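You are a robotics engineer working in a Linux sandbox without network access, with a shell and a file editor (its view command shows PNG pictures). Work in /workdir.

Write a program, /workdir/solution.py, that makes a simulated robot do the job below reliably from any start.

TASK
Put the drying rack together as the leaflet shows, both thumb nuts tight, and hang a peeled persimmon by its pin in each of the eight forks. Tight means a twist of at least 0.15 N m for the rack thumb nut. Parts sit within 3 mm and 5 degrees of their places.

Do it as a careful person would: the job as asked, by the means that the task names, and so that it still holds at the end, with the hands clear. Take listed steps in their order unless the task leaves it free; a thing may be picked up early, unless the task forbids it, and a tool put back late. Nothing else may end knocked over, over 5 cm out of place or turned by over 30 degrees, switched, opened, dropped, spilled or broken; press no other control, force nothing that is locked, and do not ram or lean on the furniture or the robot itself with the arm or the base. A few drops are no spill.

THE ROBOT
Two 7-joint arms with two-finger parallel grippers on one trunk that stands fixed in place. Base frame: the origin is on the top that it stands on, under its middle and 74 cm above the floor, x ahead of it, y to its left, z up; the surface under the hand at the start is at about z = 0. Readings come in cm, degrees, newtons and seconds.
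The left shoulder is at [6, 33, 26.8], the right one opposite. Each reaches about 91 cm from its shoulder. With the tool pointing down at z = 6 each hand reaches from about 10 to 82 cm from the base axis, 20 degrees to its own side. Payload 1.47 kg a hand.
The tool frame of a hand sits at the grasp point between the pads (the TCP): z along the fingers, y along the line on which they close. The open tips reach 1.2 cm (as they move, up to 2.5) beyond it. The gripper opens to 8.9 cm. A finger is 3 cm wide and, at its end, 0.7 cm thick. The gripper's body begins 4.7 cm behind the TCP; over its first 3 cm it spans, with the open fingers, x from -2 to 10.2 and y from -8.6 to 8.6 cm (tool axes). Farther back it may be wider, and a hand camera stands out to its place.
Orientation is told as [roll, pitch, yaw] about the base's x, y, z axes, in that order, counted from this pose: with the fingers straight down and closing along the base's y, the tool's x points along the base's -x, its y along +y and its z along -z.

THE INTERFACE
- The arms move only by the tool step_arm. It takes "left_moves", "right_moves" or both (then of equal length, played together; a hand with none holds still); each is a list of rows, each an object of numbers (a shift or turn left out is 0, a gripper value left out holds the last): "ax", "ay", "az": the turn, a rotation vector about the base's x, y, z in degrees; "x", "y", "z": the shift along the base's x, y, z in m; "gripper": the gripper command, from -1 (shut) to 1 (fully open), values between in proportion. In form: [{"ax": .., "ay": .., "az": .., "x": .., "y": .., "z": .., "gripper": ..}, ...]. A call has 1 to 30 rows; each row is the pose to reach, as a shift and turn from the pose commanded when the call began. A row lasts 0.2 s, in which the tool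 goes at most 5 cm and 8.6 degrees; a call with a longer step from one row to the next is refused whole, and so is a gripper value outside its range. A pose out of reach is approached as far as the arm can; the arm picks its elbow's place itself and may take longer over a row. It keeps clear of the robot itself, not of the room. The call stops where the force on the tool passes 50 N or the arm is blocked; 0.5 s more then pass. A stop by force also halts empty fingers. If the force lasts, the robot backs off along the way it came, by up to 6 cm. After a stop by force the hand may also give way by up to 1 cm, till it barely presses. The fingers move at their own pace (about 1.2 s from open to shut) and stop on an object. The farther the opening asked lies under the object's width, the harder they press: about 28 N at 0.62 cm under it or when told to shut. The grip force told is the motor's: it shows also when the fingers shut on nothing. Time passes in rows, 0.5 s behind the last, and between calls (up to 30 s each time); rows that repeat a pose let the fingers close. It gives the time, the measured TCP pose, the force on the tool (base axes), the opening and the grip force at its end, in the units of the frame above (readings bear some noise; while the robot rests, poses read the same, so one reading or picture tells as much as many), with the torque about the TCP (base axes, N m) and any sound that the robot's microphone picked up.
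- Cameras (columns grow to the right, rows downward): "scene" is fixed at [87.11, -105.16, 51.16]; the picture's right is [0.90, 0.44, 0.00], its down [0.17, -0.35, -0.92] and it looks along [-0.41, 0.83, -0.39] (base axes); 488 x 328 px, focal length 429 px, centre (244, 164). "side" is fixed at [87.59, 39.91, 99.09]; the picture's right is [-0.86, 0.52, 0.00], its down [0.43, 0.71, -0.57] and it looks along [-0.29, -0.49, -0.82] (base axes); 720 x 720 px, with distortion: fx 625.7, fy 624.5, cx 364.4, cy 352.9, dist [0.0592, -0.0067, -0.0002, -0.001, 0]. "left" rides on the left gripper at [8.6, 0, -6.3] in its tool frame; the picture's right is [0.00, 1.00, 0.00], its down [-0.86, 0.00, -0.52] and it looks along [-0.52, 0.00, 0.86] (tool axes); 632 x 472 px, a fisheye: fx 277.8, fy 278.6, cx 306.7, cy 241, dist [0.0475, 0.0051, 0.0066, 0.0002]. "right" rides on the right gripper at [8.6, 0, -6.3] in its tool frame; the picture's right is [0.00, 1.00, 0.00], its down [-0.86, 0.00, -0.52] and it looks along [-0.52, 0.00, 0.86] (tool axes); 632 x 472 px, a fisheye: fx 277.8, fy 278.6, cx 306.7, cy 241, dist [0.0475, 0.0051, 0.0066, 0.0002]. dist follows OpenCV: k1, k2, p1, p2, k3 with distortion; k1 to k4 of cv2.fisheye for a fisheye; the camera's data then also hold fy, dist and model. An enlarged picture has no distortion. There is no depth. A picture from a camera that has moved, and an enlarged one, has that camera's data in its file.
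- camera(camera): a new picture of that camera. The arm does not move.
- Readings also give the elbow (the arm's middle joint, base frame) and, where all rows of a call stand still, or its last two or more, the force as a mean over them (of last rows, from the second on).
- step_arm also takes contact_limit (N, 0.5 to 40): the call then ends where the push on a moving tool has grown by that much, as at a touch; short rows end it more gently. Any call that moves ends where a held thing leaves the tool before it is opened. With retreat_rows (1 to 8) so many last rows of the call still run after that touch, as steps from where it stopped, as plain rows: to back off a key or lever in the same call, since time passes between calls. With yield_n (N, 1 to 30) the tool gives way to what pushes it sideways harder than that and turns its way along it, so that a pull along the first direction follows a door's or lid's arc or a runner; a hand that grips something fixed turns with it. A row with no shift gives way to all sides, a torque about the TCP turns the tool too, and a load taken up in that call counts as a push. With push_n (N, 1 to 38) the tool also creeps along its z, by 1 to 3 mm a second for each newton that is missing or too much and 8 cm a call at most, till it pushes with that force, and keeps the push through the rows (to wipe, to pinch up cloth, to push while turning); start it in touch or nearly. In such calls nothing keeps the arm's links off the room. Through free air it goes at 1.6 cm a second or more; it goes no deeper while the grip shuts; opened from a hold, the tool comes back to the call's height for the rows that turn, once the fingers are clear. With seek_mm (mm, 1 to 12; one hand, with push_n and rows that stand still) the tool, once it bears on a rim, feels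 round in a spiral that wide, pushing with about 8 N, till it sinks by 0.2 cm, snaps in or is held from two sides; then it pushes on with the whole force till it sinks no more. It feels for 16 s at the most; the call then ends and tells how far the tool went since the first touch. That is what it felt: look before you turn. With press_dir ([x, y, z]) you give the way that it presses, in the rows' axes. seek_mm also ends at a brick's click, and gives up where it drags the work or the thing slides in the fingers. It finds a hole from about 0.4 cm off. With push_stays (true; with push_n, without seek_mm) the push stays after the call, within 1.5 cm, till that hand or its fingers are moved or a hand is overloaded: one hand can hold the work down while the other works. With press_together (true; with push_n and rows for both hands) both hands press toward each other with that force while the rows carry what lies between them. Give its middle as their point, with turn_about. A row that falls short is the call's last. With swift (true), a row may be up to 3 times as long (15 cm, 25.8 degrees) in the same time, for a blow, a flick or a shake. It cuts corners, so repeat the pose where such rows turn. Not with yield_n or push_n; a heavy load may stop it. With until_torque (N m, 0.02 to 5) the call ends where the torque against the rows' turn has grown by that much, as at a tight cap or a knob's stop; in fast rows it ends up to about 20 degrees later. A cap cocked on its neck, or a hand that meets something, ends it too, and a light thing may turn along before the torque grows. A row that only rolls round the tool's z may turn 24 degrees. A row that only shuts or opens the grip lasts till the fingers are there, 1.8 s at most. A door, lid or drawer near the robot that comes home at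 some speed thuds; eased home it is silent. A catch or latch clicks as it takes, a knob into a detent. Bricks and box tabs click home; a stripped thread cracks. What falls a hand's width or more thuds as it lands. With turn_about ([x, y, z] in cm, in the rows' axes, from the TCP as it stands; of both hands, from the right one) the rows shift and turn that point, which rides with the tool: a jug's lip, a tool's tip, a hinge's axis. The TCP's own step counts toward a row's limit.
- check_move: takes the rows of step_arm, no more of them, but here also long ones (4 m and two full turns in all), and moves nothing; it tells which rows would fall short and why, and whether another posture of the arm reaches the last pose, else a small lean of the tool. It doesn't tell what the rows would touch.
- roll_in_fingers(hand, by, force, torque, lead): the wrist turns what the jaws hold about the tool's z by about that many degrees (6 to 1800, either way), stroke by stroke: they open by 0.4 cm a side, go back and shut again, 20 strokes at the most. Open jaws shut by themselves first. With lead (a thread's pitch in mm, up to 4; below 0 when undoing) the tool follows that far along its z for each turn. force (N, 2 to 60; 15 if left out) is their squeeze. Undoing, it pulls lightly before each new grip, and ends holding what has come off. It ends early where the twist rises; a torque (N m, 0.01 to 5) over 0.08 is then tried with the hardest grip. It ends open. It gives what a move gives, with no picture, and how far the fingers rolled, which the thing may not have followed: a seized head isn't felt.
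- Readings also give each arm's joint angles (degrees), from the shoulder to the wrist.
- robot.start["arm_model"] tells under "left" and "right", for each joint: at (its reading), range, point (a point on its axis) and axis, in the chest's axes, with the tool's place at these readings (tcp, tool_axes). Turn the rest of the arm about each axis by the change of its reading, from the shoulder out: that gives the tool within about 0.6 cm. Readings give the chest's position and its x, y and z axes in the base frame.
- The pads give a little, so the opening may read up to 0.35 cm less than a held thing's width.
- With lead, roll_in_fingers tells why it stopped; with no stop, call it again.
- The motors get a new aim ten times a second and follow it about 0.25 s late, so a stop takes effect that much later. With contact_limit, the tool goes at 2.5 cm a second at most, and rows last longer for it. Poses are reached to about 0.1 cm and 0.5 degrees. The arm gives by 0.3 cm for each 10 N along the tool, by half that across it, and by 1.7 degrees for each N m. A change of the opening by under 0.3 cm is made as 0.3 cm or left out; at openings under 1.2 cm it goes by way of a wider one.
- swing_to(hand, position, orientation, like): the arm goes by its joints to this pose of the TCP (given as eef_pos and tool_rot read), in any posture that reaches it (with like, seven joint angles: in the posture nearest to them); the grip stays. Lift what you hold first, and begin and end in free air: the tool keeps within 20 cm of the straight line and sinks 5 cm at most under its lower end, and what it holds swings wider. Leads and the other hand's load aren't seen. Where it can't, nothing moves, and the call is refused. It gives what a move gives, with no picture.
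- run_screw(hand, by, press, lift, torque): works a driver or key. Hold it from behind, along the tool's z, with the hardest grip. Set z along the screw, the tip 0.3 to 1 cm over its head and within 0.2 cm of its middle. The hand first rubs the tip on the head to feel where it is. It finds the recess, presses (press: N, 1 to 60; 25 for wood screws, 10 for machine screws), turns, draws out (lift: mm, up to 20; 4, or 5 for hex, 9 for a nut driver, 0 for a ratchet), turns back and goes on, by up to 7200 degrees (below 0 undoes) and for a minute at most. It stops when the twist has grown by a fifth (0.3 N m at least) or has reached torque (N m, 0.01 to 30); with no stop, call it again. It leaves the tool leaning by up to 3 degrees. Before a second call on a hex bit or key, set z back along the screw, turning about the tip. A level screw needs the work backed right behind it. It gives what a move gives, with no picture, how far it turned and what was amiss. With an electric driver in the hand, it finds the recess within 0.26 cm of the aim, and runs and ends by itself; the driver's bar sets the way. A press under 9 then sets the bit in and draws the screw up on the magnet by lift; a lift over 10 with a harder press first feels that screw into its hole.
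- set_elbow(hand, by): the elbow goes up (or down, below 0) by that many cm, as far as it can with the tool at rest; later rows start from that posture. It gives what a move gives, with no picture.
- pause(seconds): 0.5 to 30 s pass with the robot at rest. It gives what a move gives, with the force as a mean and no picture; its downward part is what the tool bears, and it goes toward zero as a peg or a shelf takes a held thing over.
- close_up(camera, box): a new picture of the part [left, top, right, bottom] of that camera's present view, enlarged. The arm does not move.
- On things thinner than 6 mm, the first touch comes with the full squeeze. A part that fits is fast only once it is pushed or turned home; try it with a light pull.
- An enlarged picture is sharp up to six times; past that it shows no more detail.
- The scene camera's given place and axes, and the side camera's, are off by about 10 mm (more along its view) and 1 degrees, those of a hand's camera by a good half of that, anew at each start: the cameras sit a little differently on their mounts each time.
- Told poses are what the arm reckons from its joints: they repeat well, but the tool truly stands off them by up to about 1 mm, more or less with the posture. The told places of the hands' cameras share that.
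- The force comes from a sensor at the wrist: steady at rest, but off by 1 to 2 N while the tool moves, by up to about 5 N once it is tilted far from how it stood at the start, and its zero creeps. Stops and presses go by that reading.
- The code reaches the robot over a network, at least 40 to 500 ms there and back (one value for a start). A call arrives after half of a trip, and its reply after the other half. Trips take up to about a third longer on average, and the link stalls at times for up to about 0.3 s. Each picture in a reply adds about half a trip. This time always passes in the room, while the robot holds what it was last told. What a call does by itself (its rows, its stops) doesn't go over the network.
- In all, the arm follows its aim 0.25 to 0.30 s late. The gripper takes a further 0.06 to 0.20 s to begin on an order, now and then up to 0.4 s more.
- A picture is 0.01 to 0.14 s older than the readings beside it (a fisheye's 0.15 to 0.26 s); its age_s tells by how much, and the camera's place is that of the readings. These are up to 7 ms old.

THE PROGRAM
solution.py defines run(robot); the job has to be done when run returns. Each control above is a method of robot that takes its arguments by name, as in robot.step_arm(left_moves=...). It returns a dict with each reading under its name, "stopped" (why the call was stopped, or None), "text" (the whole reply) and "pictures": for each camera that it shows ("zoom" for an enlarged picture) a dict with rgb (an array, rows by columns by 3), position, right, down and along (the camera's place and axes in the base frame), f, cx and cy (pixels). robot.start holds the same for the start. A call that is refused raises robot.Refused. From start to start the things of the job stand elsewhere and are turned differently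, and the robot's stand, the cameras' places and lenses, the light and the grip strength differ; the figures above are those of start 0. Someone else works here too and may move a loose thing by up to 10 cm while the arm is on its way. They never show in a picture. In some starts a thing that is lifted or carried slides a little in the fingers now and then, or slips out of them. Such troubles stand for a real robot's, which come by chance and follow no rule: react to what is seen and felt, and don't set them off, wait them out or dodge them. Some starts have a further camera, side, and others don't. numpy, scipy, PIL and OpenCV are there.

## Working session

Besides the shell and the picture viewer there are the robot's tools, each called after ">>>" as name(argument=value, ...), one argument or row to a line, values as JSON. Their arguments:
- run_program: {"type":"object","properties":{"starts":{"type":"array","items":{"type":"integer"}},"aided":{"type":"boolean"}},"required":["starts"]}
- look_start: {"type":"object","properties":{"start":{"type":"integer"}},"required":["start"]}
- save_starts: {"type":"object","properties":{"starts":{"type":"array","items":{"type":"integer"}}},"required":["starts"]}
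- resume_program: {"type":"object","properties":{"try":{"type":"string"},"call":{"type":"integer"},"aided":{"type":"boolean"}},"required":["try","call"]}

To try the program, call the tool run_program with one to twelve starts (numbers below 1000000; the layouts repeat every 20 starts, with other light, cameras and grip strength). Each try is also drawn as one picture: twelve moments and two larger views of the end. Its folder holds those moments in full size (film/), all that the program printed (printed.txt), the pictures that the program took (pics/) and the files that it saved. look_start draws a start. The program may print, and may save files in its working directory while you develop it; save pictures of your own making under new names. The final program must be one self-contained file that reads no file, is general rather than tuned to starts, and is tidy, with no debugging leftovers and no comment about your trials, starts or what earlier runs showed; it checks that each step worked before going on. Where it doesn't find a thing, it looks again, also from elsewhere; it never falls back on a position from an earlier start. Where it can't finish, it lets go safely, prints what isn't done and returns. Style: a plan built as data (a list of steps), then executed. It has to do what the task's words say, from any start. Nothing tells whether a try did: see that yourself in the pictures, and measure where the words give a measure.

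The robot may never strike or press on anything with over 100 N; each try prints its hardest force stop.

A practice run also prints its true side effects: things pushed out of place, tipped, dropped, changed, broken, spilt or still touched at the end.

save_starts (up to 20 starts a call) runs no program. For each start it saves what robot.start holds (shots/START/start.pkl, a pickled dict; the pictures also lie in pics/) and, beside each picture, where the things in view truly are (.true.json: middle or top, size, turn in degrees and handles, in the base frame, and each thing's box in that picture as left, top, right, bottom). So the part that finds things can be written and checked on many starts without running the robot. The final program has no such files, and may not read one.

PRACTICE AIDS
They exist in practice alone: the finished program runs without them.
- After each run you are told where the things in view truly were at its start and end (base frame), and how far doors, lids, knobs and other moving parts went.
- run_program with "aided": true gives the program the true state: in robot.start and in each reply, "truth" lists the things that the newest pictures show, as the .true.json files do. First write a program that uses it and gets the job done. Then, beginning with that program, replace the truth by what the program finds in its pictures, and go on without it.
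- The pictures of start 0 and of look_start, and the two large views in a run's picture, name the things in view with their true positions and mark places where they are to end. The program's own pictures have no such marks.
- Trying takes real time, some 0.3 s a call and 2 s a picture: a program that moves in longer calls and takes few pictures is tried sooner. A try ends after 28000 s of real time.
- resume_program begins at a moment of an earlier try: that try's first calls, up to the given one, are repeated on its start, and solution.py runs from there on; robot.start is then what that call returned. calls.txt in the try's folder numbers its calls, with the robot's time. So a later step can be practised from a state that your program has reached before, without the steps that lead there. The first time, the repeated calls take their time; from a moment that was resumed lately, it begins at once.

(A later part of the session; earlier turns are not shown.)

```bash
cd /workdir; ls -la . src dev runs; wc -l src/* dev/*; cat dev/mk.sh; cat src/00_head.py src/10_geometry.py src/20_shapes.py src/25_parts.py
```

```text
.:
total 68
drwxr-xr-x  9 agent agent  4096 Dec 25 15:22 .
drwxr-xr-x 22 root  root   4096 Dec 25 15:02 ..
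drwxr-xr-x  2 agent agent  4096 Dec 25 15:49 __pycache__
drwxr-xr-x  2 agent agent  4096 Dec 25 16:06 dev
drwxr-xr-x  2 agent agent  4096 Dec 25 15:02 pics
drwxr-xr-x 17 agent agent  4096 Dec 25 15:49 runs
drwxr-xr-x 22 agent agent  4096 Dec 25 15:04 shots
-rw-r--r--  1 agent agent 32650 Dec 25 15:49 solution.py
drwxr-xr-x  2 agent agent  4096 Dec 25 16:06 src
drwxr-xr-x  3 agent agent  4096 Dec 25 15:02 start0

dev:
total 104
drwxr-xr-x 2 agent agent 4096 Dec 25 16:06 .
drwxr-xr-x 9 agent agent 4096 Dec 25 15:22 ..
-rw-r--r-- 1 agent agent 4745 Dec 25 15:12 base.py
-rw-r--r-- 1 agent agent 2066 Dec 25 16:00 col.py
-rw-r--r-- 1 agent agent 1805 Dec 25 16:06 det.py
-rw-r--r-- 1 agent agent 1402 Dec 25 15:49 devtools.py
-rw-r--r-- 1 agent agent 1212 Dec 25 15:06 e1.py
-rw-r--r-- 1 agent agent  765 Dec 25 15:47 e10.py
-rw-r--r-- 1 agent agent 4863 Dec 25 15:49 e11.py
-rw-r--r-- 1 agent agent  866 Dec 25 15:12 e2.py
-rw-r--r-- 1 agent agent 2928 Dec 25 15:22 e3.py
-rw-r--r-- 1 agent agent 3981 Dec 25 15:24 e4.py
-rw-r--r-- 1 agent agent  561 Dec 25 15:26 e5.py
-rw-r--r-- 1 agent agent 5478 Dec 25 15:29 e6.py
-rw-r--r-- 1 agent agent 4261 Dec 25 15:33 e7.py
-rw-r--r-- 1 agent agent 4936 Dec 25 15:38 e8.py
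-rw-r--r-- 1 agent agent 3489 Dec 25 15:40 e9.py
-rw-r--r-- 1 agent agent 2155 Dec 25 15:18 lib.py
-rwxr-xr-x 1 agent agent  164 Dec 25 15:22 mk.sh
-rw-r--r-- 1 agent agent  828 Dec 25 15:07 mont.py
-rw-r--r-- 1 agent agent  984 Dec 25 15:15 off.py

runs:
total 68
drwxr-xr-x 17 agent agent 4096 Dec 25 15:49 .
drwxr-xr-x  9 agent agent 4096 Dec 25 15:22 ..
drwxr-xr-x  4 agent agent 4096 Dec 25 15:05 002_start1
drwxr-xr-x  4 agent agent 4096 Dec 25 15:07 003_start1
drwxr-xr-x  4 agent agent 4096 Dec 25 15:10 004_start2
drwxr-xr-x  4 agent agent 4096 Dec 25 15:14 005_start2
drwxr-xr-x  4 agent agent 4096 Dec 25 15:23 006_start2
drwxr-xr-x  4 agent agent 4096 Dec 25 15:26 007_start2
drwxr-xr-x  4 agent agent 4096 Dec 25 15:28 008_start2
drwxr-xr-x  4 agent agent 4096 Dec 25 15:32 009_start2
drwxr-xr-x  4 agent agent 4096 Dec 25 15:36 010_start22
drwxr-xr-x  4 agent agent 4096 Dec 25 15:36 010_start42
drwxr-xr-x  4 agent agent 4096 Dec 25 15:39 011_start22
drwxr-xr-x  4 agent agent 4096 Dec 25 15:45 012_start22
drwxr-xr-x  4 agent agent 4096 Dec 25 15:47 013_start22
drwxr-xr-x  4 agent agent 4096 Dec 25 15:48 014_start22
drwxr-xr-x  4 agent agent 4096 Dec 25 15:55 015_start22

src:
total 56
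drwxr-xr-x 2 agent agent  4096 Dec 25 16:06 .
drwxr-xr-x 9 agent agent  4096 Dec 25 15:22 ..
-rw-r--r-- 1 agent agent   416 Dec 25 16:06 00_head.py
-rw-r--r-- 1 agent agent  2417 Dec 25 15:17 10_geometry.py
-rw-r--r-- 1 agent agent  5245 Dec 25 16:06 20_shapes.py
-rw-r--r-- 1 agent agent  3292 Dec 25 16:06 25_parts.py
-rw-r--r-- 1 agent agent 10314 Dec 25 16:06 30_views.py
-rw-r--r-- 1 agent agent  6283 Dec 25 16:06 35_overhead.py
-rw-r--r-- 1 agent agent  6917 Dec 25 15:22 40_arms.py
   16 src/00_head.py
   95 src/10_geometry.py
  115 src/20_shapes.py
   78 src/25_parts.py
  222 src/30_views.py
  125 src/35_overhead.py
  174 src/40_arms.py
   87 dev/base.py
   31 dev/col.py
   24 dev/det.py
   20 dev/devtools.py
   33 dev/e1.py
   13 dev/e10.py
   77 dev/e11.py
   19 dev/e2.py
   43 dev/e3.py
   59 dev/e4.py
   10 dev/e5.py
   78 dev/e6.py
   68 dev/e7.py
   80 dev/e8.py
   54 dev/e9.py
   42 dev/lib.py
    2 dev/mk.sh
   15 dev/mont.py
   19 dev/off.py
 1599 total
#!/bin/sh
cd /workdir; if [ -z "$1" ]; then cat src/*.py > solution.py; else cat src/*.py dev/devtools.py "$@" > solution.py; fi; python3 -m py_compile solution.py
"""Builds the persimmon drying rack and hangs eight persimmons in it.

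Lengths are in cm and angles in degrees, in the robot's base frame unless said otherwise.
"""

import functools
import itertools
import math
from dataclasses import dataclass, field

import cv2
import numpy as np
from scipy.optimize import linear_sum_assignment
from scipy.spatial import ConvexHull
from scipy.spatial.transform import Rotation

# ------------------------------------------------------------------ geometry

UP = np.array([0.0, 0.0, 1.0])
TOOL_DOWN = np.diag([-1.0, 1.0, -1.0])


def vec(*values):
    return np.array(values, float)


def unit(v):
    v = np.asarray(v, float)
    return v / (np.linalg.norm(v, axis=-1, keepdims=True) + 1e-12)


def norm(v):
    return float(np.linalg.norm(v))


def wrap(angle, period=360.0):
    return (angle + period / 2) % period - period / 2


def turn(rotvec):
    """Rotation matrix of a rotation vector in degrees."""
    return Rotation.from_rotvec(np.asarray(rotvec, float), degrees=True).as_matrix()


def rotvec_of(matrix):
    return Rotation.from_matrix(matrix).as_rotvec(degrees=True)


def spin(angle):
    return turn([0.0, 0.0, angle])


def heading(v):
    return math.degrees(math.atan2(v[1], v[0]))


def bearing(angle):
    return vec(math.cos(math.radians(angle)), math.sin(math.radians(angle)), 0.0)


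def between(a, b):
    """Rotation vector of the shortest turn that takes direction a to direction b."""
    axis = np.cross(a, b)
    angle = math.degrees(math.atan2(norm(axis), float(np.dot(a, b))))
    if norm(axis) < 1e-9:
        axis = np.cross(a, [0.6, 0.8, 0.0])
    return unit(axis) * angle


class Pose:
    """A rigid placement: axes R and origin p."""

    def __init__(self, p=(0.0, 0.0, 0.0), R=None):
        self.p = np.array(p, float)
        self.R = np.eye(3) if R is None else np.array(R, float)

    def __matmul__(self, other):
        return Pose(self.at(other.p), self.R @ other.R)

    def inverse(self):
        return Pose(-self.R.T @ self.p, self.R.T)

    def at(self, points):
        return np.asarray(points, float) @ self.R.T + self.p

    def local(self, points):
        return (np.asarray(points, float) - self.p) @ self.R

    def shifted(self, shift):
        return Pose(self.p + shift, self.R)

    def nudged(self, twist):
        """Shifted by twist[:3] and turned about its own origin by twist[3:]."""
        return Pose(self.p + twist[:3], turn(twist[3:]) @ self.R)

    def offset_from(self, other):
        return np.concatenate([self.p - other.p, rotvec_of(self.R @ other.R.T)])

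    @property
    def yaw(self):
        return heading(self.R[:, 0])

    @property
    def tilt(self):
        return math.degrees(math.acos(float(np.clip(self.R[2, 2], -1.0, 1.0))))


def level(x, y, z, yaw=0.0):
    return Pose((x, y, z), spin(yaw))


# -------------------------------------------------------------------- shapes

def ring(radius, corners, phase=0.0):
    angles = np.radians(phase + np.arange(corners) * 360.0 / corners)
    return radius * np.stack([np.cos(angles), np.sin(angles)], 1)


def oblong(x0, x1, y0, y1):
    return np.array([[x0, y0], [x1, y0], [x1, y1], [x0, y1]], float)


def square(half):
    return oblong(-half, half, -half, half)


class Shape:
    """A thing as convex blocks, as edge samples to match in pictures, and as a cloud to keep clear of."""

    def __init__(self, spacing, grain=0.6):
        self.spacing, self.grain = spacing, grain
        self.blocks = []
        self.hulls = []
        self.rows = []

    def edge(self, a, b, face, other, crease=True, weight=1.0):
        """An edge between two faces; one that is no crease shows only as an outline."""
        a, b = np.asarray(a, float), np.asarray(b, float)
        count = max(1, round(norm(b - a) / self.spacing))
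        for share in (np.arange(count) + 0.5) / count:
            self.rows.append([*(a + share * (b - a)), *unit(b - a), *face, *other, crease, weight])

    def line(self, polygon, z, weight=1.0, face=UP, closed=True):
        """An outline that lies flat in a level face."""
        corners = [vec(x, y, z) for x, y in polygon]
        for a, b in zip(corners, corners[1:] + corners[:1] if closed else corners[1:]):
            self.edge(a, b, face, face, True, weight)

    def block(self, corners):
        hull = ConvexHull(corners)
        self.blocks.append(np.unique(hull.equations.round(6), axis=0))
        self.hulls.append(hull)

    def prism(self, polygon, z0, z1, top=1.0, bottom=1.0, sides=1.0, creases=True):
        """An upright convex prism; top, bottom and sides weigh its edges."""
        low = np.array([[x, y, z0] for x, y in polygon])
        high = low + (z1 - z0) * UP
        self.block(np.vstack([low, high]))
        normals = unit(np.cross(np.roll(low, -1, 0) - low, UP))
        for i, normal in enumerate(normals):
            j = (i + 1) % len(low)
            if top:
                self.edge(high[i], high[j], UP, normal, creases, top)
            if bottom:
                self.edge(low[i], low[j], -UP, normal, creases, bottom)
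            if sides:
                self.edge(low[j], high[j], normal, normals[j], False, sides)

    def lathe(self, profile, corners, weight=1.0):
        """A convex body of revolution from (radius, height) pairs, seen by its outline."""
        rings = np.array([[[x, y, z] for x, y in ring(r, corners)] for r, z in profile])
        self.block(rings.reshape(-1, 3))
        ahead = np.roll(rings, -1, 1)
        sides = unit(np.cross(ahead[:-1] - rings[:-1], rings[1:] - rings[:-1]))
        faces = [np.tile(-UP, (corners, 1)), *sides, np.tile(UP, (corners, 1))]
        for k, i in itertools.product(range(len(profile)), range(corners)):
            self.edge(rings[k, i], ahead[k, i], faces[k][i], faces[k + 1][i], False, weight)
            if k + 1 < len(profile):
                self.edge(rings[k, i], rings[k + 1, i], sides[k, i - 1], sides[k, i], False, weight)

    def done(self):
        table = np.array(self.rows, float).reshape(-1, 14)
        self.points, self.tangents = table[:, 0:3], table[:, 3:6]
        self.face, self.other = table[:, 6:9], table[:, 9:12]
        self.crease, self.weight = table[:, 12] > 0, table[:, 13]
        return self

    def skins(self):
        """For each block, points spread over its surface."""
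        skins = []
        for hull in self.hulls:
            points = [hull.points]
            for triangle in hull.points[hull.simplices]:
                count = math.ceil(1.4 * np.linalg.norm(triangle - np.roll(triangle, 1, 0), axis=1).max() / self.grain)
                shares = np.array([(i, j, count - i - j) for i in range(count + 1) for j in range(count + 1 - i)])
                points.append(shares @ triangle / count)
            points = np.vstack(points)
            skins.append(points[np.unique(np.round(points / self.grain), axis=0, return_index=True)[1]])
        return skins

    def cloud(self):
        return np.vstack(self.skins)

    def hides(self, eye, points, margin):
        """Which sight lines from the eye to the points pass through a block grown by margin."""
        hidden = np.zeros(len(points), bool)
        for planes in self.blocks:
            start = planes[:, :3] @ eye + planes[:, 3] - margin
            rate = (points - eye) @ planes[:, :3].T
            share = -start / np.where(np.abs(rate) < 1e-9, 1e-9, rate)
            enter = np.where(rate < 0, share, 0.0).max(1)
            leave = np.where(rate >= 0, share, 1.0).min(1)
            hidden |= np.maximum(enter, 0.0) < np.minimum(leave, 1.0)
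        return hidden

    def visible(self, eye):
        sight = unit(eye - self.points)
        first, second = (self.face * sight).sum(1), (self.other * sight).sum(1)
        shown = np.where(self.crease, np.maximum(first, second) > 0, first * second < 0)
        shown &= np.abs((self.tangents * sight).sum(1)) < 0.97
        index = np.flatnonzero(shown)
        return index[~self.hides(eye, self.points[index], -0.02)]


# --------------------------------------------------------------------- parts

TRAY_FLOOR, TRAY_RIM = 0.5, 1.5
BASE_TOP, SOCKET_TOP, POST_PITCH = 2.0, 4.8, 8.0
POST_WOOD, POST_LENGTH, POST_WIDTH = 10.5, 13.2, 2.0
RAIL_THICK, RAIL_WIDTH, RAIL_SEAT = 1.6, 2.4, BASE_TOP + POST_WOOD
FORK_PLACES, FORK_TOP, FORK_LIP, FORK_SEAT, FORK_TIP = (-12.0, -4.0, 4.0, 12.0), 0.5, 0.75, 4.55, 6.1
NUT_HEIGHT, NUT_BOSS, NUT_FLATS, NUT_PITCH_MM = 1.9, 0.6, 2.6, 1.0
FRUIT_HEIGHT, FRUIT_SHOULDER, FRUIT_MIDDLE, FRUIT_RADIUS = 6.5, 4.5, 2.2, 2.65
HEAD_WIDTH, HEAD_THICK = 1.6, 0.3


def base_shape():
    shape = Shape(0.5, 0.8)
    shape.prism(oblong(-14, 14, -7.5, 7.5), 0, BASE_TOP, top=0, bottom=0, sides=0)
    for side in (-1, 1):
        shape.line(oblong(-13, 13, side * 2.41, side * 6.79), BASE_TOP + 0.04)
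        shape.prism(square(1.74) + [side * POST_PITCH, 0], BASE_TOP, SOCKET_TOP, bottom=0)
        shape.line(square(1.055) + [side * POST_PITCH, 0], SOCKET_TOP - 0.01, 2.0)
    return shape.done()


def post_shape():
    shape = Shape(0.25)
    shape.prism(square(0.97), 0.03, POST_WOOD)
    shape.prism(ring(0.295, 12), POST_WOOD, POST_LENGTH, bottom=0, creases=False)
    return shape.done()


def rail_shape():
    shape = Shape(0.35)
    shape.prism(oblong(-13.48, 13.48, -1.19, 1.19), 0, RAIL_THICK, bottom=0.5)
    for side in (-1, 1):
        shape.line(ring(0.395, 12) + [side * POST_PITCH, 0], RAIL_THICK, 2.0)
        for place in FORK_PLACES:
            shape.prism(oblong(-0.94, 0.94, 1.2, 4.09) * side + [place, 0], 0.03, FORK_TOP, top=0, bottom=0, sides=0)
            shape.line(np.array([[-0.35, 4.09], [0.35, 4.09]]) * side + [place, 0], FORK_TOP, closed=False)
            for hand in (-1, 1):
                prong = np.array([[0.35, 1.2], [0.94, 1.2], [0.94, 6.07], [0.7, 6.07], [0.35, 5.4]]) * [hand, 1]
                shape.prism(prong[::hand] * side + [place, 0], 0.03, FORK_TOP, sides=0, creases=False)
    return shape.done()


def nut_shape():
    shape = Shape(0.15)
    shape.prism(ring(1.405, 8, 22.5), NUT_BOSS, NUT_HEIGHT)
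    shape.prism(ring(0.8, 16), 0, NUT_BOSS, top=0, bottom=0.5, sides=0.5, creases=False)
    shape.line(ring(0.335, 12), NUT_HEIGHT)
    return shape.done()


def fruit_shape():
    shape = Shape(0.3)
    shape.lathe([(1.4, 0), (2.05, 0.32), (2.58, 1.4), (2.54, 3.13), (2.08, 3.96), (1.18, 4.34)], 20, 0.4)
    shape.prism(ring(0.2, 10), FRUIT_SHOULDER, FRUIT_HEIGHT - HEAD_THICK, top=0, bottom=0)
    shape.prism(ring(0.785, 24), FRUIT_HEIGHT - HEAD_THICK + 0.03, FRUIT_HEIGHT - 0.02, 2.0, 2.0, 2.0, creases=False)
    return shape.done()


def tray_shape():
    shape = Shape(0.7, 0.7)
    shape.prism(oblong(-15, 15, -12, 12), 0, TRAY_FLOOR, top=0, bottom=0, sides=0)
    for side in (-1, 1):
        shape.prism(oblong(-15, 15, 12.3, 13) * side, 0, TRAY_RIM, sides=0, creases=False)
        shape.prism(oblong(15.3, 16, -12, 12) * side, 0, TRAY_RIM, sides=0, creases=False)
    return shape.done()


def leaflet_shape():
    shape = Shape(1.0, 1.3)
    shape.block([(x, y, z) for x in (-21, 21) for y, z in ((-9.65, 0), (9.65, 0), (9.65, 26.5), (8.0, 26.5))])
    return shape.done()


BASE, POST, RAIL, NUT, FRUIT = base_shape(), post_shape(), rail_shape(), nut_shape(), fruit_shape()
TRAY, LEAFLET = tray_shape(), leaflet_shape()
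```

```bash
cd /workdir; cat src/30_views.py
```

```text
# ------------------------------------------------------- pictures and fitting

class Lens:
    """How a camera sits off its told place: a shift and a turn in its own axes."""

    def __init__(self):
        self.offset = Pose()


class View:
    """One picture with its camera, and the things that stand in the way in it."""

    def __init__(self, picture, lens, screens=()):
        self.rgb = np.asarray(picture["rgb"])
        axes = np.stack([picture["right"], picture["down"], picture["along"]], 1)
        left, _, right = np.linalg.svd(axes)
        self.told = Pose(picture["position"], left @ right)
        self.lens = lens
        self.screens = list(screens)
        self.focal = vec(picture["f"], picture.get("fy", picture["f"]))
        self.centre = vec(picture["cx"], picture["cy"]) - 0.5
        self.size = vec(self.rgb.shape[1], self.rgb.shape[0])
        self.model = picture.get("model")
        self.dist = picture.get("dist")
        self.smoothed = {}

    @property
    def eye(self):
        return self.told @ self.lens.offset

    def bent(self, angle):
        k, square_ = self.dist, angle * angle
        return angle * (1 + square_ * (k[0] + square_ * (k[1] + square_ * (k[2] + square_ * k[3]))))

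    def project(self, points):
        q = self.eye.local(points)
        if self.model == "fisheye":
            radius = np.hypot(q[..., 0], q[..., 1]) + 1e-9
            flat = q[..., :2] * (self.bent(np.arctan2(radius, q[..., 2])) / radius)[..., None]
        else:
            flat = q[..., :2] / np.maximum(q[..., 2:], 1e-3)
            if self.model == "radial":
                r2 = (flat ** 2).sum(-1, keepdims=True).clip(0, 2)
                flat = flat * (1 + r2 * (self.dist[0] + r2 * self.dist[1]))
        return self.centre + self.focal * flat

    def rays(self, pixels):
        flat = (np.asarray(pixels, float) - self.centre) / self.focal
        radius = np.linalg.norm(flat, axis=-1, keepdims=True) + 1e-9
        if self.model == "fisheye":
            angles = np.linspace(0.0, 1.5, 300)
            angle = np.interp(radius, self.bent(angles), angles)
        else:
            angle = np.arctan(radius)
        return np.concatenate([flat / radius * np.sin(angle), np.cos(angle)], -1) @ self.eye.R.T

    def on_level(self, pixels, z):
        rays, eye = self.rays(pixels), self.eye.p
        return eye + rays * (z - eye[2]) / np.minimum(rays[..., 2:], -1e-3)

    def shows(self, points, border=3.0):
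        pixels = self.project(points)
        inside = ((pixels > border) & (pixels < self.size - 1 - border)).all(-1)
        ahead = unit(self.eye.local(points))[..., 2]
        return inside & (ahead > 0.52)

    def clear(self, points, margin=0.15):
        """Which points are in the picture with no screen in front of them."""
        free = self.shows(points)
        for shape, pose in self.screens:
            index = np.flatnonzero(free)
            free[index] = ~shape.hides(pose.local(self.eye.p), pose.local(points[index]), margin)
        return free

    def uncovered(self):
        """1 where the picture shows the room and none of its screens, else 0."""
        mask = np.uint8(cv2.blur(self.rgb.max(-1), (5, 5)) > 12)
        mask[[0, 1, -2, -1]] = mask[:, [0, 1, -2, -1]] = 0
        for shape, pose in self.screens:
            for skin in shape.skins:
                points = pose.at(skin)
                pixels = self.project(points[unit(self.eye.local(points))[:, 2] > 0.2])
                if len(pixels) > 2:
                    cv2.fillConvexPoly(mask, cv2.convexHull(np.int32(np.rint(pixels))), 0)
        return np.float32(cv2.erode(mask, np.ones((5, 5), np.uint8)))

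    def sample(self, image, points):
        pixels = self.project(points).astype(np.float32)
        return cv2.remap(image, pixels[..., 0], pixels[..., 1], cv2.INTER_LINEAR, borderMode=cv2.BORDER_REPLICATE)

    def smooth(self, sigma):
        sigma = 0.7 * 1.5 ** max(0, round(math.log(max(sigma, 0.1) / 0.7, 1.5)))
        if sigma not in self.smoothed:
            self.smoothed[sigma] = cv2.GaussianBlur(self.rgb.astype(np.float32), (0, 0), sigma)
        return self.smoothed[sigma], sigma


class Traces:
    """The contrast across each visible edge sample of a placed shape, up to span to either side."""

    STEPS = 24

    def __init__(self, view, shape, pose, span):
        eye = view.eye
        index = shape.visible(pose.local(eye.p))
        self.index = index = index[view.clear(pose.at(shape.points[index]))]
        self.view, self.shape, self.span = view, shape, span
        self.points = pose.at(shape.points[index])
        self.tangents = shape.tangents[index] @ pose.R.T
        self.across = unit(np.cross(self.tangents, self.points - eye.p))
        self.weight = shape.weight[index]
        self.step = span / self.STEPS
        self.contrast = np.zeros((len(index), 2 * self.STEPS + 1))
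        if len(index):
            self.measure(view.focal[0] / np.median(np.linalg.norm(self.points - eye.p, axis=1)))

    def measure(self, scale):
        image, sigma = self.view.smooth(0.8 * self.step * scale)
        lag = max(1, round(sigma / scale / self.step))
        offsets = np.arange(-self.STEPS - lag, self.STEPS + lag + 1) * self.step
        lines = self.points[:, None] + offsets[:, None] * self.across[:, None]
        slide = 0.2 * self.shape.spacing * self.tangents[:, None]
        colour = sum(self.view.sample(image, lines + k * slide) for k in (-1, 0, 1)) / 3
        change = np.linalg.norm(colour[:, 2 * lag:] - colour[:, :-2 * lag], axis=2)
        self.contrast = change / (30.0 + np.linalg.norm(colour, axis=2).mean(1, keepdims=True))

    def rates(self, origin):
        """How far each sample moves across its edge for a twist about origin."""
        lever = np.cross(self.points - origin, self.across) * math.radians(1.0)
        return np.hstack([self.across, lever])

    def planes(self):
        """For each sample on an edge: its place in the shape, its sight plane, its weight."""
        c, offsets = self.contrast, np.arange(-self.STEPS, self.STEPS + 1) * self.step
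        peak = np.zeros_like(c, bool)
        peak[:, 1:-1] = (c[:, 1:-1] >= c[:, :-2]) & (c[:, 1:-1] > c[:, 2:]) & (c[:, 1:-1] > FAINT_EDGE)
        merit = peak * c / (c + CLEAR_EDGE) * np.exp(-(offsets / self.span) ** 2)
        rows = np.flatnonzero(peak.any(1))
        best = merit[rows].argmax(1)
        before, here, after = c[rows, best - 1], c[rows, best], c[rows, best + 1]
        shift = offsets[best] + self.step * 0.5 * (before - after) / (before - 2 * here + after - 1e-9)
        eye = self.view.eye
        normals = unit(np.cross(self.tangents[rows], self.points[rows] + shift[:, None] * self.across[rows] - eye.p))
        return self.shape.points[self.index[rows]], normals @ eye.R, self.weight[rows] * here / (here + CLEAR_EDGE)


FAINT_EDGE, CLEAR_EDGE = 0.025, 0.08


def search(shape, pose, views, moves, span):
    """The best of a grid of poses. moves lists (twist of one step, steps to either side)."""
    counts = np.stack(np.meshgrid(*[np.arange(-n, n + 1) for _, n in moves]), -1).reshape(-1, len(moves))
    twists = counts @ np.array([twist for twist, _ in moves], float)
    score, total = np.zeros(len(twists)), 1e-6
    for view in views:
        traces = Traces(view, shape, pose, span)
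        merit = traces.contrast / (traces.contrast + CLEAR_EDGE)
        merit = np.pad(merit - merit.mean(1, keepdims=True), ((0, 0), (1, 1)))
        columns = np.rint(twists @ traces.rates(pose.p).T / traces.step).astype(int) + Traces.STEPS + 1
        score += merit[np.arange(len(merit)), columns.clip(0, merit.shape[1] - 1)] @ traces.weight
        total += traces.weight.sum()
    best = score.argmax()
    return pose.nudged(twists[best]), score[best] / total


def adjust(sightings, pose, prior, stiffness, scale, lens=None):
    """Robust least squares on sight planes, for the pose and, if given, the lens's offset."""
    size = 12 if lens else 6
    for _ in range(4):
        normal, pull = np.zeros((size, size)), np.zeros(size)
        normal[:6, :6] += stiffness
        pull[:6] -= stiffness @ pose.offset_from(prior)
        for view, (points, planes, weight) in sightings:
            eye, world = view.eye, pose.at(points)
            seen, across = eye.local(world), planes @ eye.R.T
            miss = (seen * planes).sum(1)
            weight = weight * np.clip(1 - (miss / scale) ** 2, 0, 1) ** 2 / EDGE_NOISE ** 2
            rates = [across, np.cross(world - pose.p, across) * math.radians(1.0)]
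            if lens:
                rates += [-planes, -np.cross(seen, planes) * math.radians(1.0)]
            rates = np.hstack(rates)
            normal += rates.T @ (rates * weight[:, None])
            pull -= rates.T @ (miss * weight)
        if lens:
            normal[6:, 6:] += np.eye(6) / MOUNT_ERROR ** 2
            pull[6:] -= lens.offset.offset_from(Pose()) / MOUNT_ERROR ** 2
        change = np.linalg.solve(normal, pull)
        pose = pose.nudged(change[:6])
        if lens:
            lens.offset = lens.offset @ Pose(change[6:9], turn(change[9:]))
    return pose


EDGE_NOISE, MOUNT_ERROR = 0.06, 0.5


def leeway(shift, turning, axes=None):
    """Stiffness of a prior from the deviations that it allows along and about three axes."""
    stiffness = np.diag(1.0 / np.concatenate([np.broadcast_to(shift, 3), np.broadcast_to(turning, 3)]) ** 2)
    frame = np.kron(np.eye(2), np.eye(3) if axes is None else axes)
    return frame @ stiffness @ frame.T


def fit(shape, pose, views, stiffness, spans=(0.3, 0.18, 0.12), prior=None):
    """The pose that lays the shape's edges on the pictures' edges."""
    prior = prior or pose
    for span in spans:
        sightings = [(view, Traces(view, shape, pose, span).planes()) for view in views]
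        pose = adjust(sightings, pose, prior, stiffness, span)
    return pose


def support(shape, pose, view, within=0.06):
    """The share of the shape's visible edges that the picture shows within that distance."""
    traces = Traces(view, shape, pose, 2.5 * within)
    if len(traces.index) < 8:
        return 0.0
    points, planes, weight = traces.planes()
    miss = (view.eye.local(pose.at(points)) * planes).sum(1)
    return float(weight[np.abs(miss) < within].sum() / traces.weight.sum())
```

```bash
cd /workdir; cat src/35_overhead.py src/40_arms.py
```

```text
# ------------------------------------------------------ finding things by colour

AREA, CELL = (16.0, 78.0, -70.0, 48.0), 0.4


def ramp(value, low, high):
    return np.clip((value - low) / (high - low), 0.0, 1.0)


def colour_layers(view):
    """Soft colour classes from ratios of the channels, which exposure leaves alone."""
    logs = np.log(view.smooth(0.7)[0] + 8.0)
    red, yellow = logs[..., 0] - logs[..., 1], logs[..., 1] - logs[..., 2]
    warmth = red + yellow
    return {
        "orange": ramp(yellow, 0.55, 0.75) * ramp(red, 0.12, 0.28),
        "red": ramp(red - yellow, 0.15, 0.35) * ramp(yellow, -0.2, -0.08),
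        "green": ramp(-red, 0.1, 0.35) * ramp(yellow, 0.0, 0.15),
        "wood": ramp(warmth, 0.42, 0.7) * ramp(-yellow, -0.85, -0.65) * ramp(yellow - 0.5 * red, 0.0, 0.12),
        "warm": np.clip(warmth, -0.1, 0.7),
        "light": logs.mean(-1),
    }


@dataclass
class Pattern:
    """Patches (colour layer, height, outlines, weight) whose weighted means add up where a thing lies."""

    patches: list
    yaws: range
    least: float
    apart: float


class Overhead:
    """Pictures laid over each other on level grids, one for each colour layer and height."""

    def __init__(self, views):
        self.views = views
        self.layers = [colour_layers(view) for view in views]
        self.open = [view.uncovered() for view in views]
        self.grid = np.stack(np.meshgrid(np.arange(*AREA[:2], CELL), np.arange(*AREA[2:], CELL), indexing="ij"), -1)
        self.slices = {}

    def sights(self, points):
        """For each view: where the points lie in its picture, and how well it sees them."""
        for view, uncovered in zip(self.views, self.open):
            pixels = view.project(points).astype(np.float32)
            steep = np.clip(unit(view.eye.p - points)[..., 2], 0.0, 1.0)
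            yield pixels, cv2.remap(uncovered, pixels, None, cv2.INTER_LINEAR) * steep ** 3 * (steep > 0.5)

    def sees(self, points):
        return bool((sum(weight for _, weight in self.sights(points[None])) > 0.25).all())

    def slice(self, layer, z):
        if z not in self.slices:
            self.slices[z] = list(self.sights(np.dstack([self.grid, np.full(self.grid.shape[:2], z)])))
        total = sum(weight for _, weight in self.slices[z])
        summed = sum(weight * cv2.remap(layers[layer], pixels, None, cv2.INTER_LINEAR)
                     for layers, (pixels, weight) in zip(self.layers, self.slices[z]))
        return np.float32(summed / np.maximum(total, 1e-3)), np.float32(total > 0.02)

    def mean_under(self, image, seen, outlines, yaw):
        """The mean of the image under the turned outlines, and the share of them that is seen."""
        corners = [outline @ spin(yaw)[:2, :2].T / CELL for outline in outlines]
        half = math.ceil(max(np.abs(c).max() for c in corners)) + 1
        fine = np.zeros((3 * (2 * half + 1),) * 2, np.uint8)
        cv2.fillPoly(fine, [np.int32(np.rint(3 * (c[:, ::-1] + half) + 1)) for c in corners], 255)
        kernel = cv2.resize(np.float32(fine), (2 * half + 1,) * 2, interpolation=cv2.INTER_AREA)
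        total, share = (cv2.filter2D(a, -1, kernel / kernel.sum(), borderType=cv2.BORDER_CONSTANT) for a in (image * seen, seen))
        return total / np.maximum(share, 1e-3), share

    def find(self, pattern, most):
        """The best matches as (score, x, y, yaw)."""
        slices = [self.slice(layer, z) for layer, z, _, _ in pattern.patches]
        scores = []
        for yaw in pattern.yaws:
            means, shares = zip(*(self.mean_under(*pair, patch[2], yaw) for pair, patch in zip(slices, pattern.patches)))
            score = sum(patch[3] * mean for patch, mean in zip(pattern.patches, means))
            scores.append(score * ramp(np.min(shares, 0), 0.25, 0.6))
        best, which = np.max(scores, 0), np.argmax(scores, 0)
        found = []
        while len(found) < most and best.max() > pattern.least:
            cell = np.unravel_index(best.argmax(), best.shape)
            found.append((float(best[cell]), *self.grid[cell], pattern.yaws[which[cell]]))
            best[np.linalg.norm(self.grid - self.grid[cell], axis=-1) < pattern.apart] = 0.0
        return found


def disc(radius):
    return [ring(radius, 16)]


def band(inner, outer):
    return [ring(outer, 16), ring(inner, 16)]


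def frame(x, y, width):
    return [oblong(-x - width, x + width, -y - width, y + width), oblong(-x, x, -y, y)]


def mirrored(x0, x1, y0, y1):
    return [oblong(x0, x1, y0, y1), oblong(-x1, -x0, -y1, -y0)]


BASE_PATTERN = Pattern([("warm", 2.0, mirrored(-12.6, 12.6, 2.9, 6.4), -1.0),
                        ("warm", 2.0, [oblong(-13.6, 13.6, -2.0, 2.0)], 0.5),
                        ("warm", 2.0, frame(13.2, 7.0, 1.0), 0.5)], range(0, 180, 3), 0.2, 12.0)
TRAY_PATTERN = Pattern([("light", 1.0, frame(14.4, 11.4, 1.4), -1.0),
                        ("light", 1.0, frame(16.3, 13.3, 1.4), 1.0)], range(0, 180, 3), 0.3, 20.0)
LEAFLET_PATTERN = Pattern([("warm", 1.0, [oblong(-20.5, 20.5, -8.7, -7.5)], -0.5),
                           ("warm", 0.0, [oblong(-20.5, 20.5, -11.5, -10.0)], 0.5),
                           ("warm", 5.0, [oblong(19, 20.7, -8, -4), oblong(-20.7, -19, -8, -4)], -0.5),
                           ("warm", 5.0, [oblong(21.5, 23.2, -8, -4), oblong(-23.2, -21.5, -8, -4)], 0.5)],
                          range(30, 150, 3), 0.12, 20.0)
RAIL_PATTERN = Pattern([("green", 1.6, [o + [x, 0] for x in FORK_PLACES for o in mirrored(-0.9, 0.9, 1.6, 5.6)], 1.0),
                        ("green", 1.6, [oblong(x - 2.4, x + 2.4, -6, 6) for x in (-8, 0, 8)], -1.0)], range(0, 180, 3), 0.3, 12.0)
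STANDING_POST_PATTERN = Pattern([patch for z in (3.0, 5.0, 7.5, 10.0) for patch in
                                 (("wood", z, disc(0.8), 0.25), ("wood", z, band(1.7, 2.6), -0.25))], range(1), 0.15, 3.0)
LYING_POST_PATTERN = Pattern([("wood", 1.6, [oblong(-5, 5, -0.8, 0.8)], 1.0),
                              ("wood", 1.6, frame(5.8, 1.5, 0.8), -1.0)], range(0, 180, 6), 0.25, 4.0)
NUT_PATTERN = Pattern([("red", 1.6, disc(1.2), 1.0), ("red", 1.6, band(2.0, 3.0), -1.0)], range(1), 0.3, 2.4)
FRUIT_PATTERN = Pattern([("orange", 2.6, band(1.0, 2.4), 1.0), ("orange", 2.6, band(3.1, 3.9), -0.6)], range(1), 0.35, 4.4)


# ---------------------------------------------------------------------- arms

SHOULDERS = {"left": vec(6.0, 33.0, 26.8), "right": vec(6.0, -33.0, 26.8)}
WRIST_BACK, WRIST_ASIDE, ARM_SPAN = 24.7, 7.6, 64.9
FULL_OPENING, TWIST_LIMIT = 8.9, 150.0
CAMERA_AT = vec(8.6, 0.0, -6.3)


class Trouble(Exception):
    """A step didn't work out; the message says how."""


def tip_reach(opening):
    """How far the finger tips stand beyond the TCP; the fingers swing on 5.5 cm links."""
    return math.sqrt(5.5 ** 2 - (opening / 2 - 0.9) ** 2) - 3.0


def tool_axes(yaw, lean=(0.0, 0.0, 0.0)):
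    return turn(lean) @ spin(yaw) @ TOOL_DOWN


def yaw_and_lean(axes):
    lean = between(-UP, axes[:, 2])
    return heading((turn(-lean) @ axes @ TOOL_DOWN)[:, 0]), lean


def hand_boxes(opening):
    """The hand as boxes in the tool frame: (x0, x1, y0, y1, z0, z1)."""
    tip, pad = tip_reach(opening), opening / 2
    boxes = [(-3.8, 3.8, -5.2, 5.2, -16.0, -6.3), (3.0, 10.4, -2.2, 2.2, -10.5, -4.7), (-4.6, 4.6, -4.6, 4.6, -26.0, -16.0)]
    for side in (-1, 1):
        for half, inner, outer, z0, z1 in ((1.5, 0.0, 0.75, -2.6, 0.0), (1.5, 0.0, 1.9, -4.6, -2.6), (2.0, 0.3, 4.1, -9.0, -4.6)):
            ys = sorted((side * (pad + inner), side * (pad + outer)))
            boxes.append((-half, half, *ys, tip + z0, tip + z1))
    return boxes


def box_corners(box):
    return np.array(list(itertools.product(box[0:2], box[2:4], box[4:6])))


def hand_screen(opening):
    shape = Shape(1.0)
    for box in hand_boxes(opening):
        if not box[0] < CAMERA_AT[0] < box[1]:
            shape.block(box_corners(box))
    return shape.done()


class Link:
    """The robot, with its newest readings."""

    def __init__(self, robot):
        self.robot = robot
        self.readings = robot.start

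    def call(self, control, **arguments):
        try:
            reply = getattr(self.robot, control)(**arguments)
        except self.robot.Refused as refusal:
            raise Trouble(f"{control} was refused: {refusal}") from None
        if "left_eef_pos" in reply:
            self.readings = reply
        return reply


class Arm:
    """One arm with its gripper and camera."""

    def __init__(self, link, name):
        self.link, self.name = link, name
        self.shoulder = SHOULDERS[name]
        self.lens = Lens()
        self.optics = link.robot.start["pictures"][name]
        self.mount = self.pose.inverse() @ View(self.optics, self.lens).told

    def read(self, what):
        return self.link.readings[f"{self.name}_{what}"]

    @property
    def pose(self):
        return Pose(self.read("eef_pos"), Rotation.from_euler("xyz", self.read("tool_rot"), degrees=True).as_matrix() @ TOOL_DOWN)

    @property
    def opening(self):
        return float(self.read("opening"))

    @property
    def force(self):
        return np.array(self.read("contact_force"), float)

    def neutral_yaw(self, p):
        """The yaw at which the last joint is in the middle of its range."""
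        return heading(p - self.shoulder) + 180.0

    def twist(self, pose):
        return wrap(yaw_and_lean(pose.R)[0] - self.neutral_yaw(pose.p))

    def spare_reach(self, pose):
        along = pose.R[:, 2]
        wrist = pose.p - WRIST_BACK * along - self.shoulder
        depth = wrist @ along
        return ARM_SPAN - math.hypot(depth, norm(wrist - depth * along) - WRIST_ASIDE)

    def reaches(self, pose, spare=0.7):
        return self.spare_reach(pose) > spare and abs(self.twist(pose)) < TWIST_LIMIT

    def route(self, start, goal, stride):
        """Poses from start to goal that never take the last joint past its stop."""
        (_, lean0), (_, lean1) = yaw_and_lean(start.R), yaw_and_lean(goal.R)
        yaw0, yaw1 = (self.neutral_yaw(pose.p) + self.twist(pose) for pose in (start, goal))
        count = max(1, math.ceil(norm(goal.p - start.p) / stride), math.ceil((abs(yaw1 - yaw0) + norm(lean1 - lean0)) / 7.5))
        return [Pose(start.p + share * (goal.p - start.p), tool_axes(yaw0 + share * (yaw1 - yaw0), lean0 + share * (lean1 - lean0)))
                for share in np.arange(1, count + 1) / count]

    def step(self, twists, opening=None, **options):
        rows = []
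        for twist in twists:
            row = dict(zip(("x", "y", "z", "ax", "ay", "az"), map(float, np.asarray(twist) * [0.01, 0.01, 0.01, 1, 1, 1])))
            if opening is not None:
                row["gripper"] = float(np.clip(2 * opening / FULL_OPENING - 1, -1, 1))
            rows.append(row)
        return self.link.call("step_arm", **{f"{self.name}_moves": rows}, **options)["stopped"]

    def move(self, *goals, stride=3.5, rest=1, **options):
        """Goes through the goals in turn. Gives why it was stopped, or None."""
        poses = [self.pose]
        for goal in goals:
            poses += self.route(poses[-1], goal, stride)
        poses += [poses[-1]] * rest
        for first in range(0, len(poses) - 1, 22):
            stopped = self.step([pose.offset_from(poses[first]) for pose in poses[first + 1:first + 23]], **options)
            if stopped:
                return stopped
        return None

    def shift(self, by, **options):
        return self.move(self.pose.shifted(np.asarray(by, float)), **options)

    def grip(self, opening):
        self.step([np.zeros(6)], opening)

    def wait(self, seconds=0.5):
        self.link.call("pause", seconds=seconds)

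    def screens(self):
        return [(hand_screen(self.opening), self.pose)]

    def wide_view(self):
        picture = self.link.call("camera", camera=self.name)["pictures"][self.name]
        return View(picture, self.lens, self.screens())

    def close_view(self, points, border=1.0):
        """An enlarged picture of the given points with some room about them."""
        whole = View(self.optics, self.lens)
        whole.told = self.pose @ self.mount
        points = np.asarray(points, float).reshape(-1, 3)
        pixels = whole.project(points)
        room = border * whole.focal[0] / np.linalg.norm(points - whole.eye.p, axis=1).min()
        low, high = pixels.min(0) - room, pixels.max(0) + room
        half = float(np.clip((high - low).max() / 2, 45, 200))
        middle = np.clip((low + high) / 2, half, whole.size - half)
        box = [int(v) for v in (*(middle - half), *(middle + half))]
        picture = self.link.call("close_up", camera=self.name, box=box)["pictures"]["zoom"]
        return View(picture, self.lens, self.screens())

    def unfold(self, position):
        """Swings to the position with the elbow up and the last joint mid-range."""
        outward = heading(position - self.shoulder)
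        first_joint = -outward if self.name == "left" else outward
        self.link.call("swing_to", hand=self.name, position=[float(v) for v in position],
                       orientation=[0.0, 0.0, float(wrap(outward + 180.0))], like=[first_joint, 0, 0, 110, 0, 75, 0])
```

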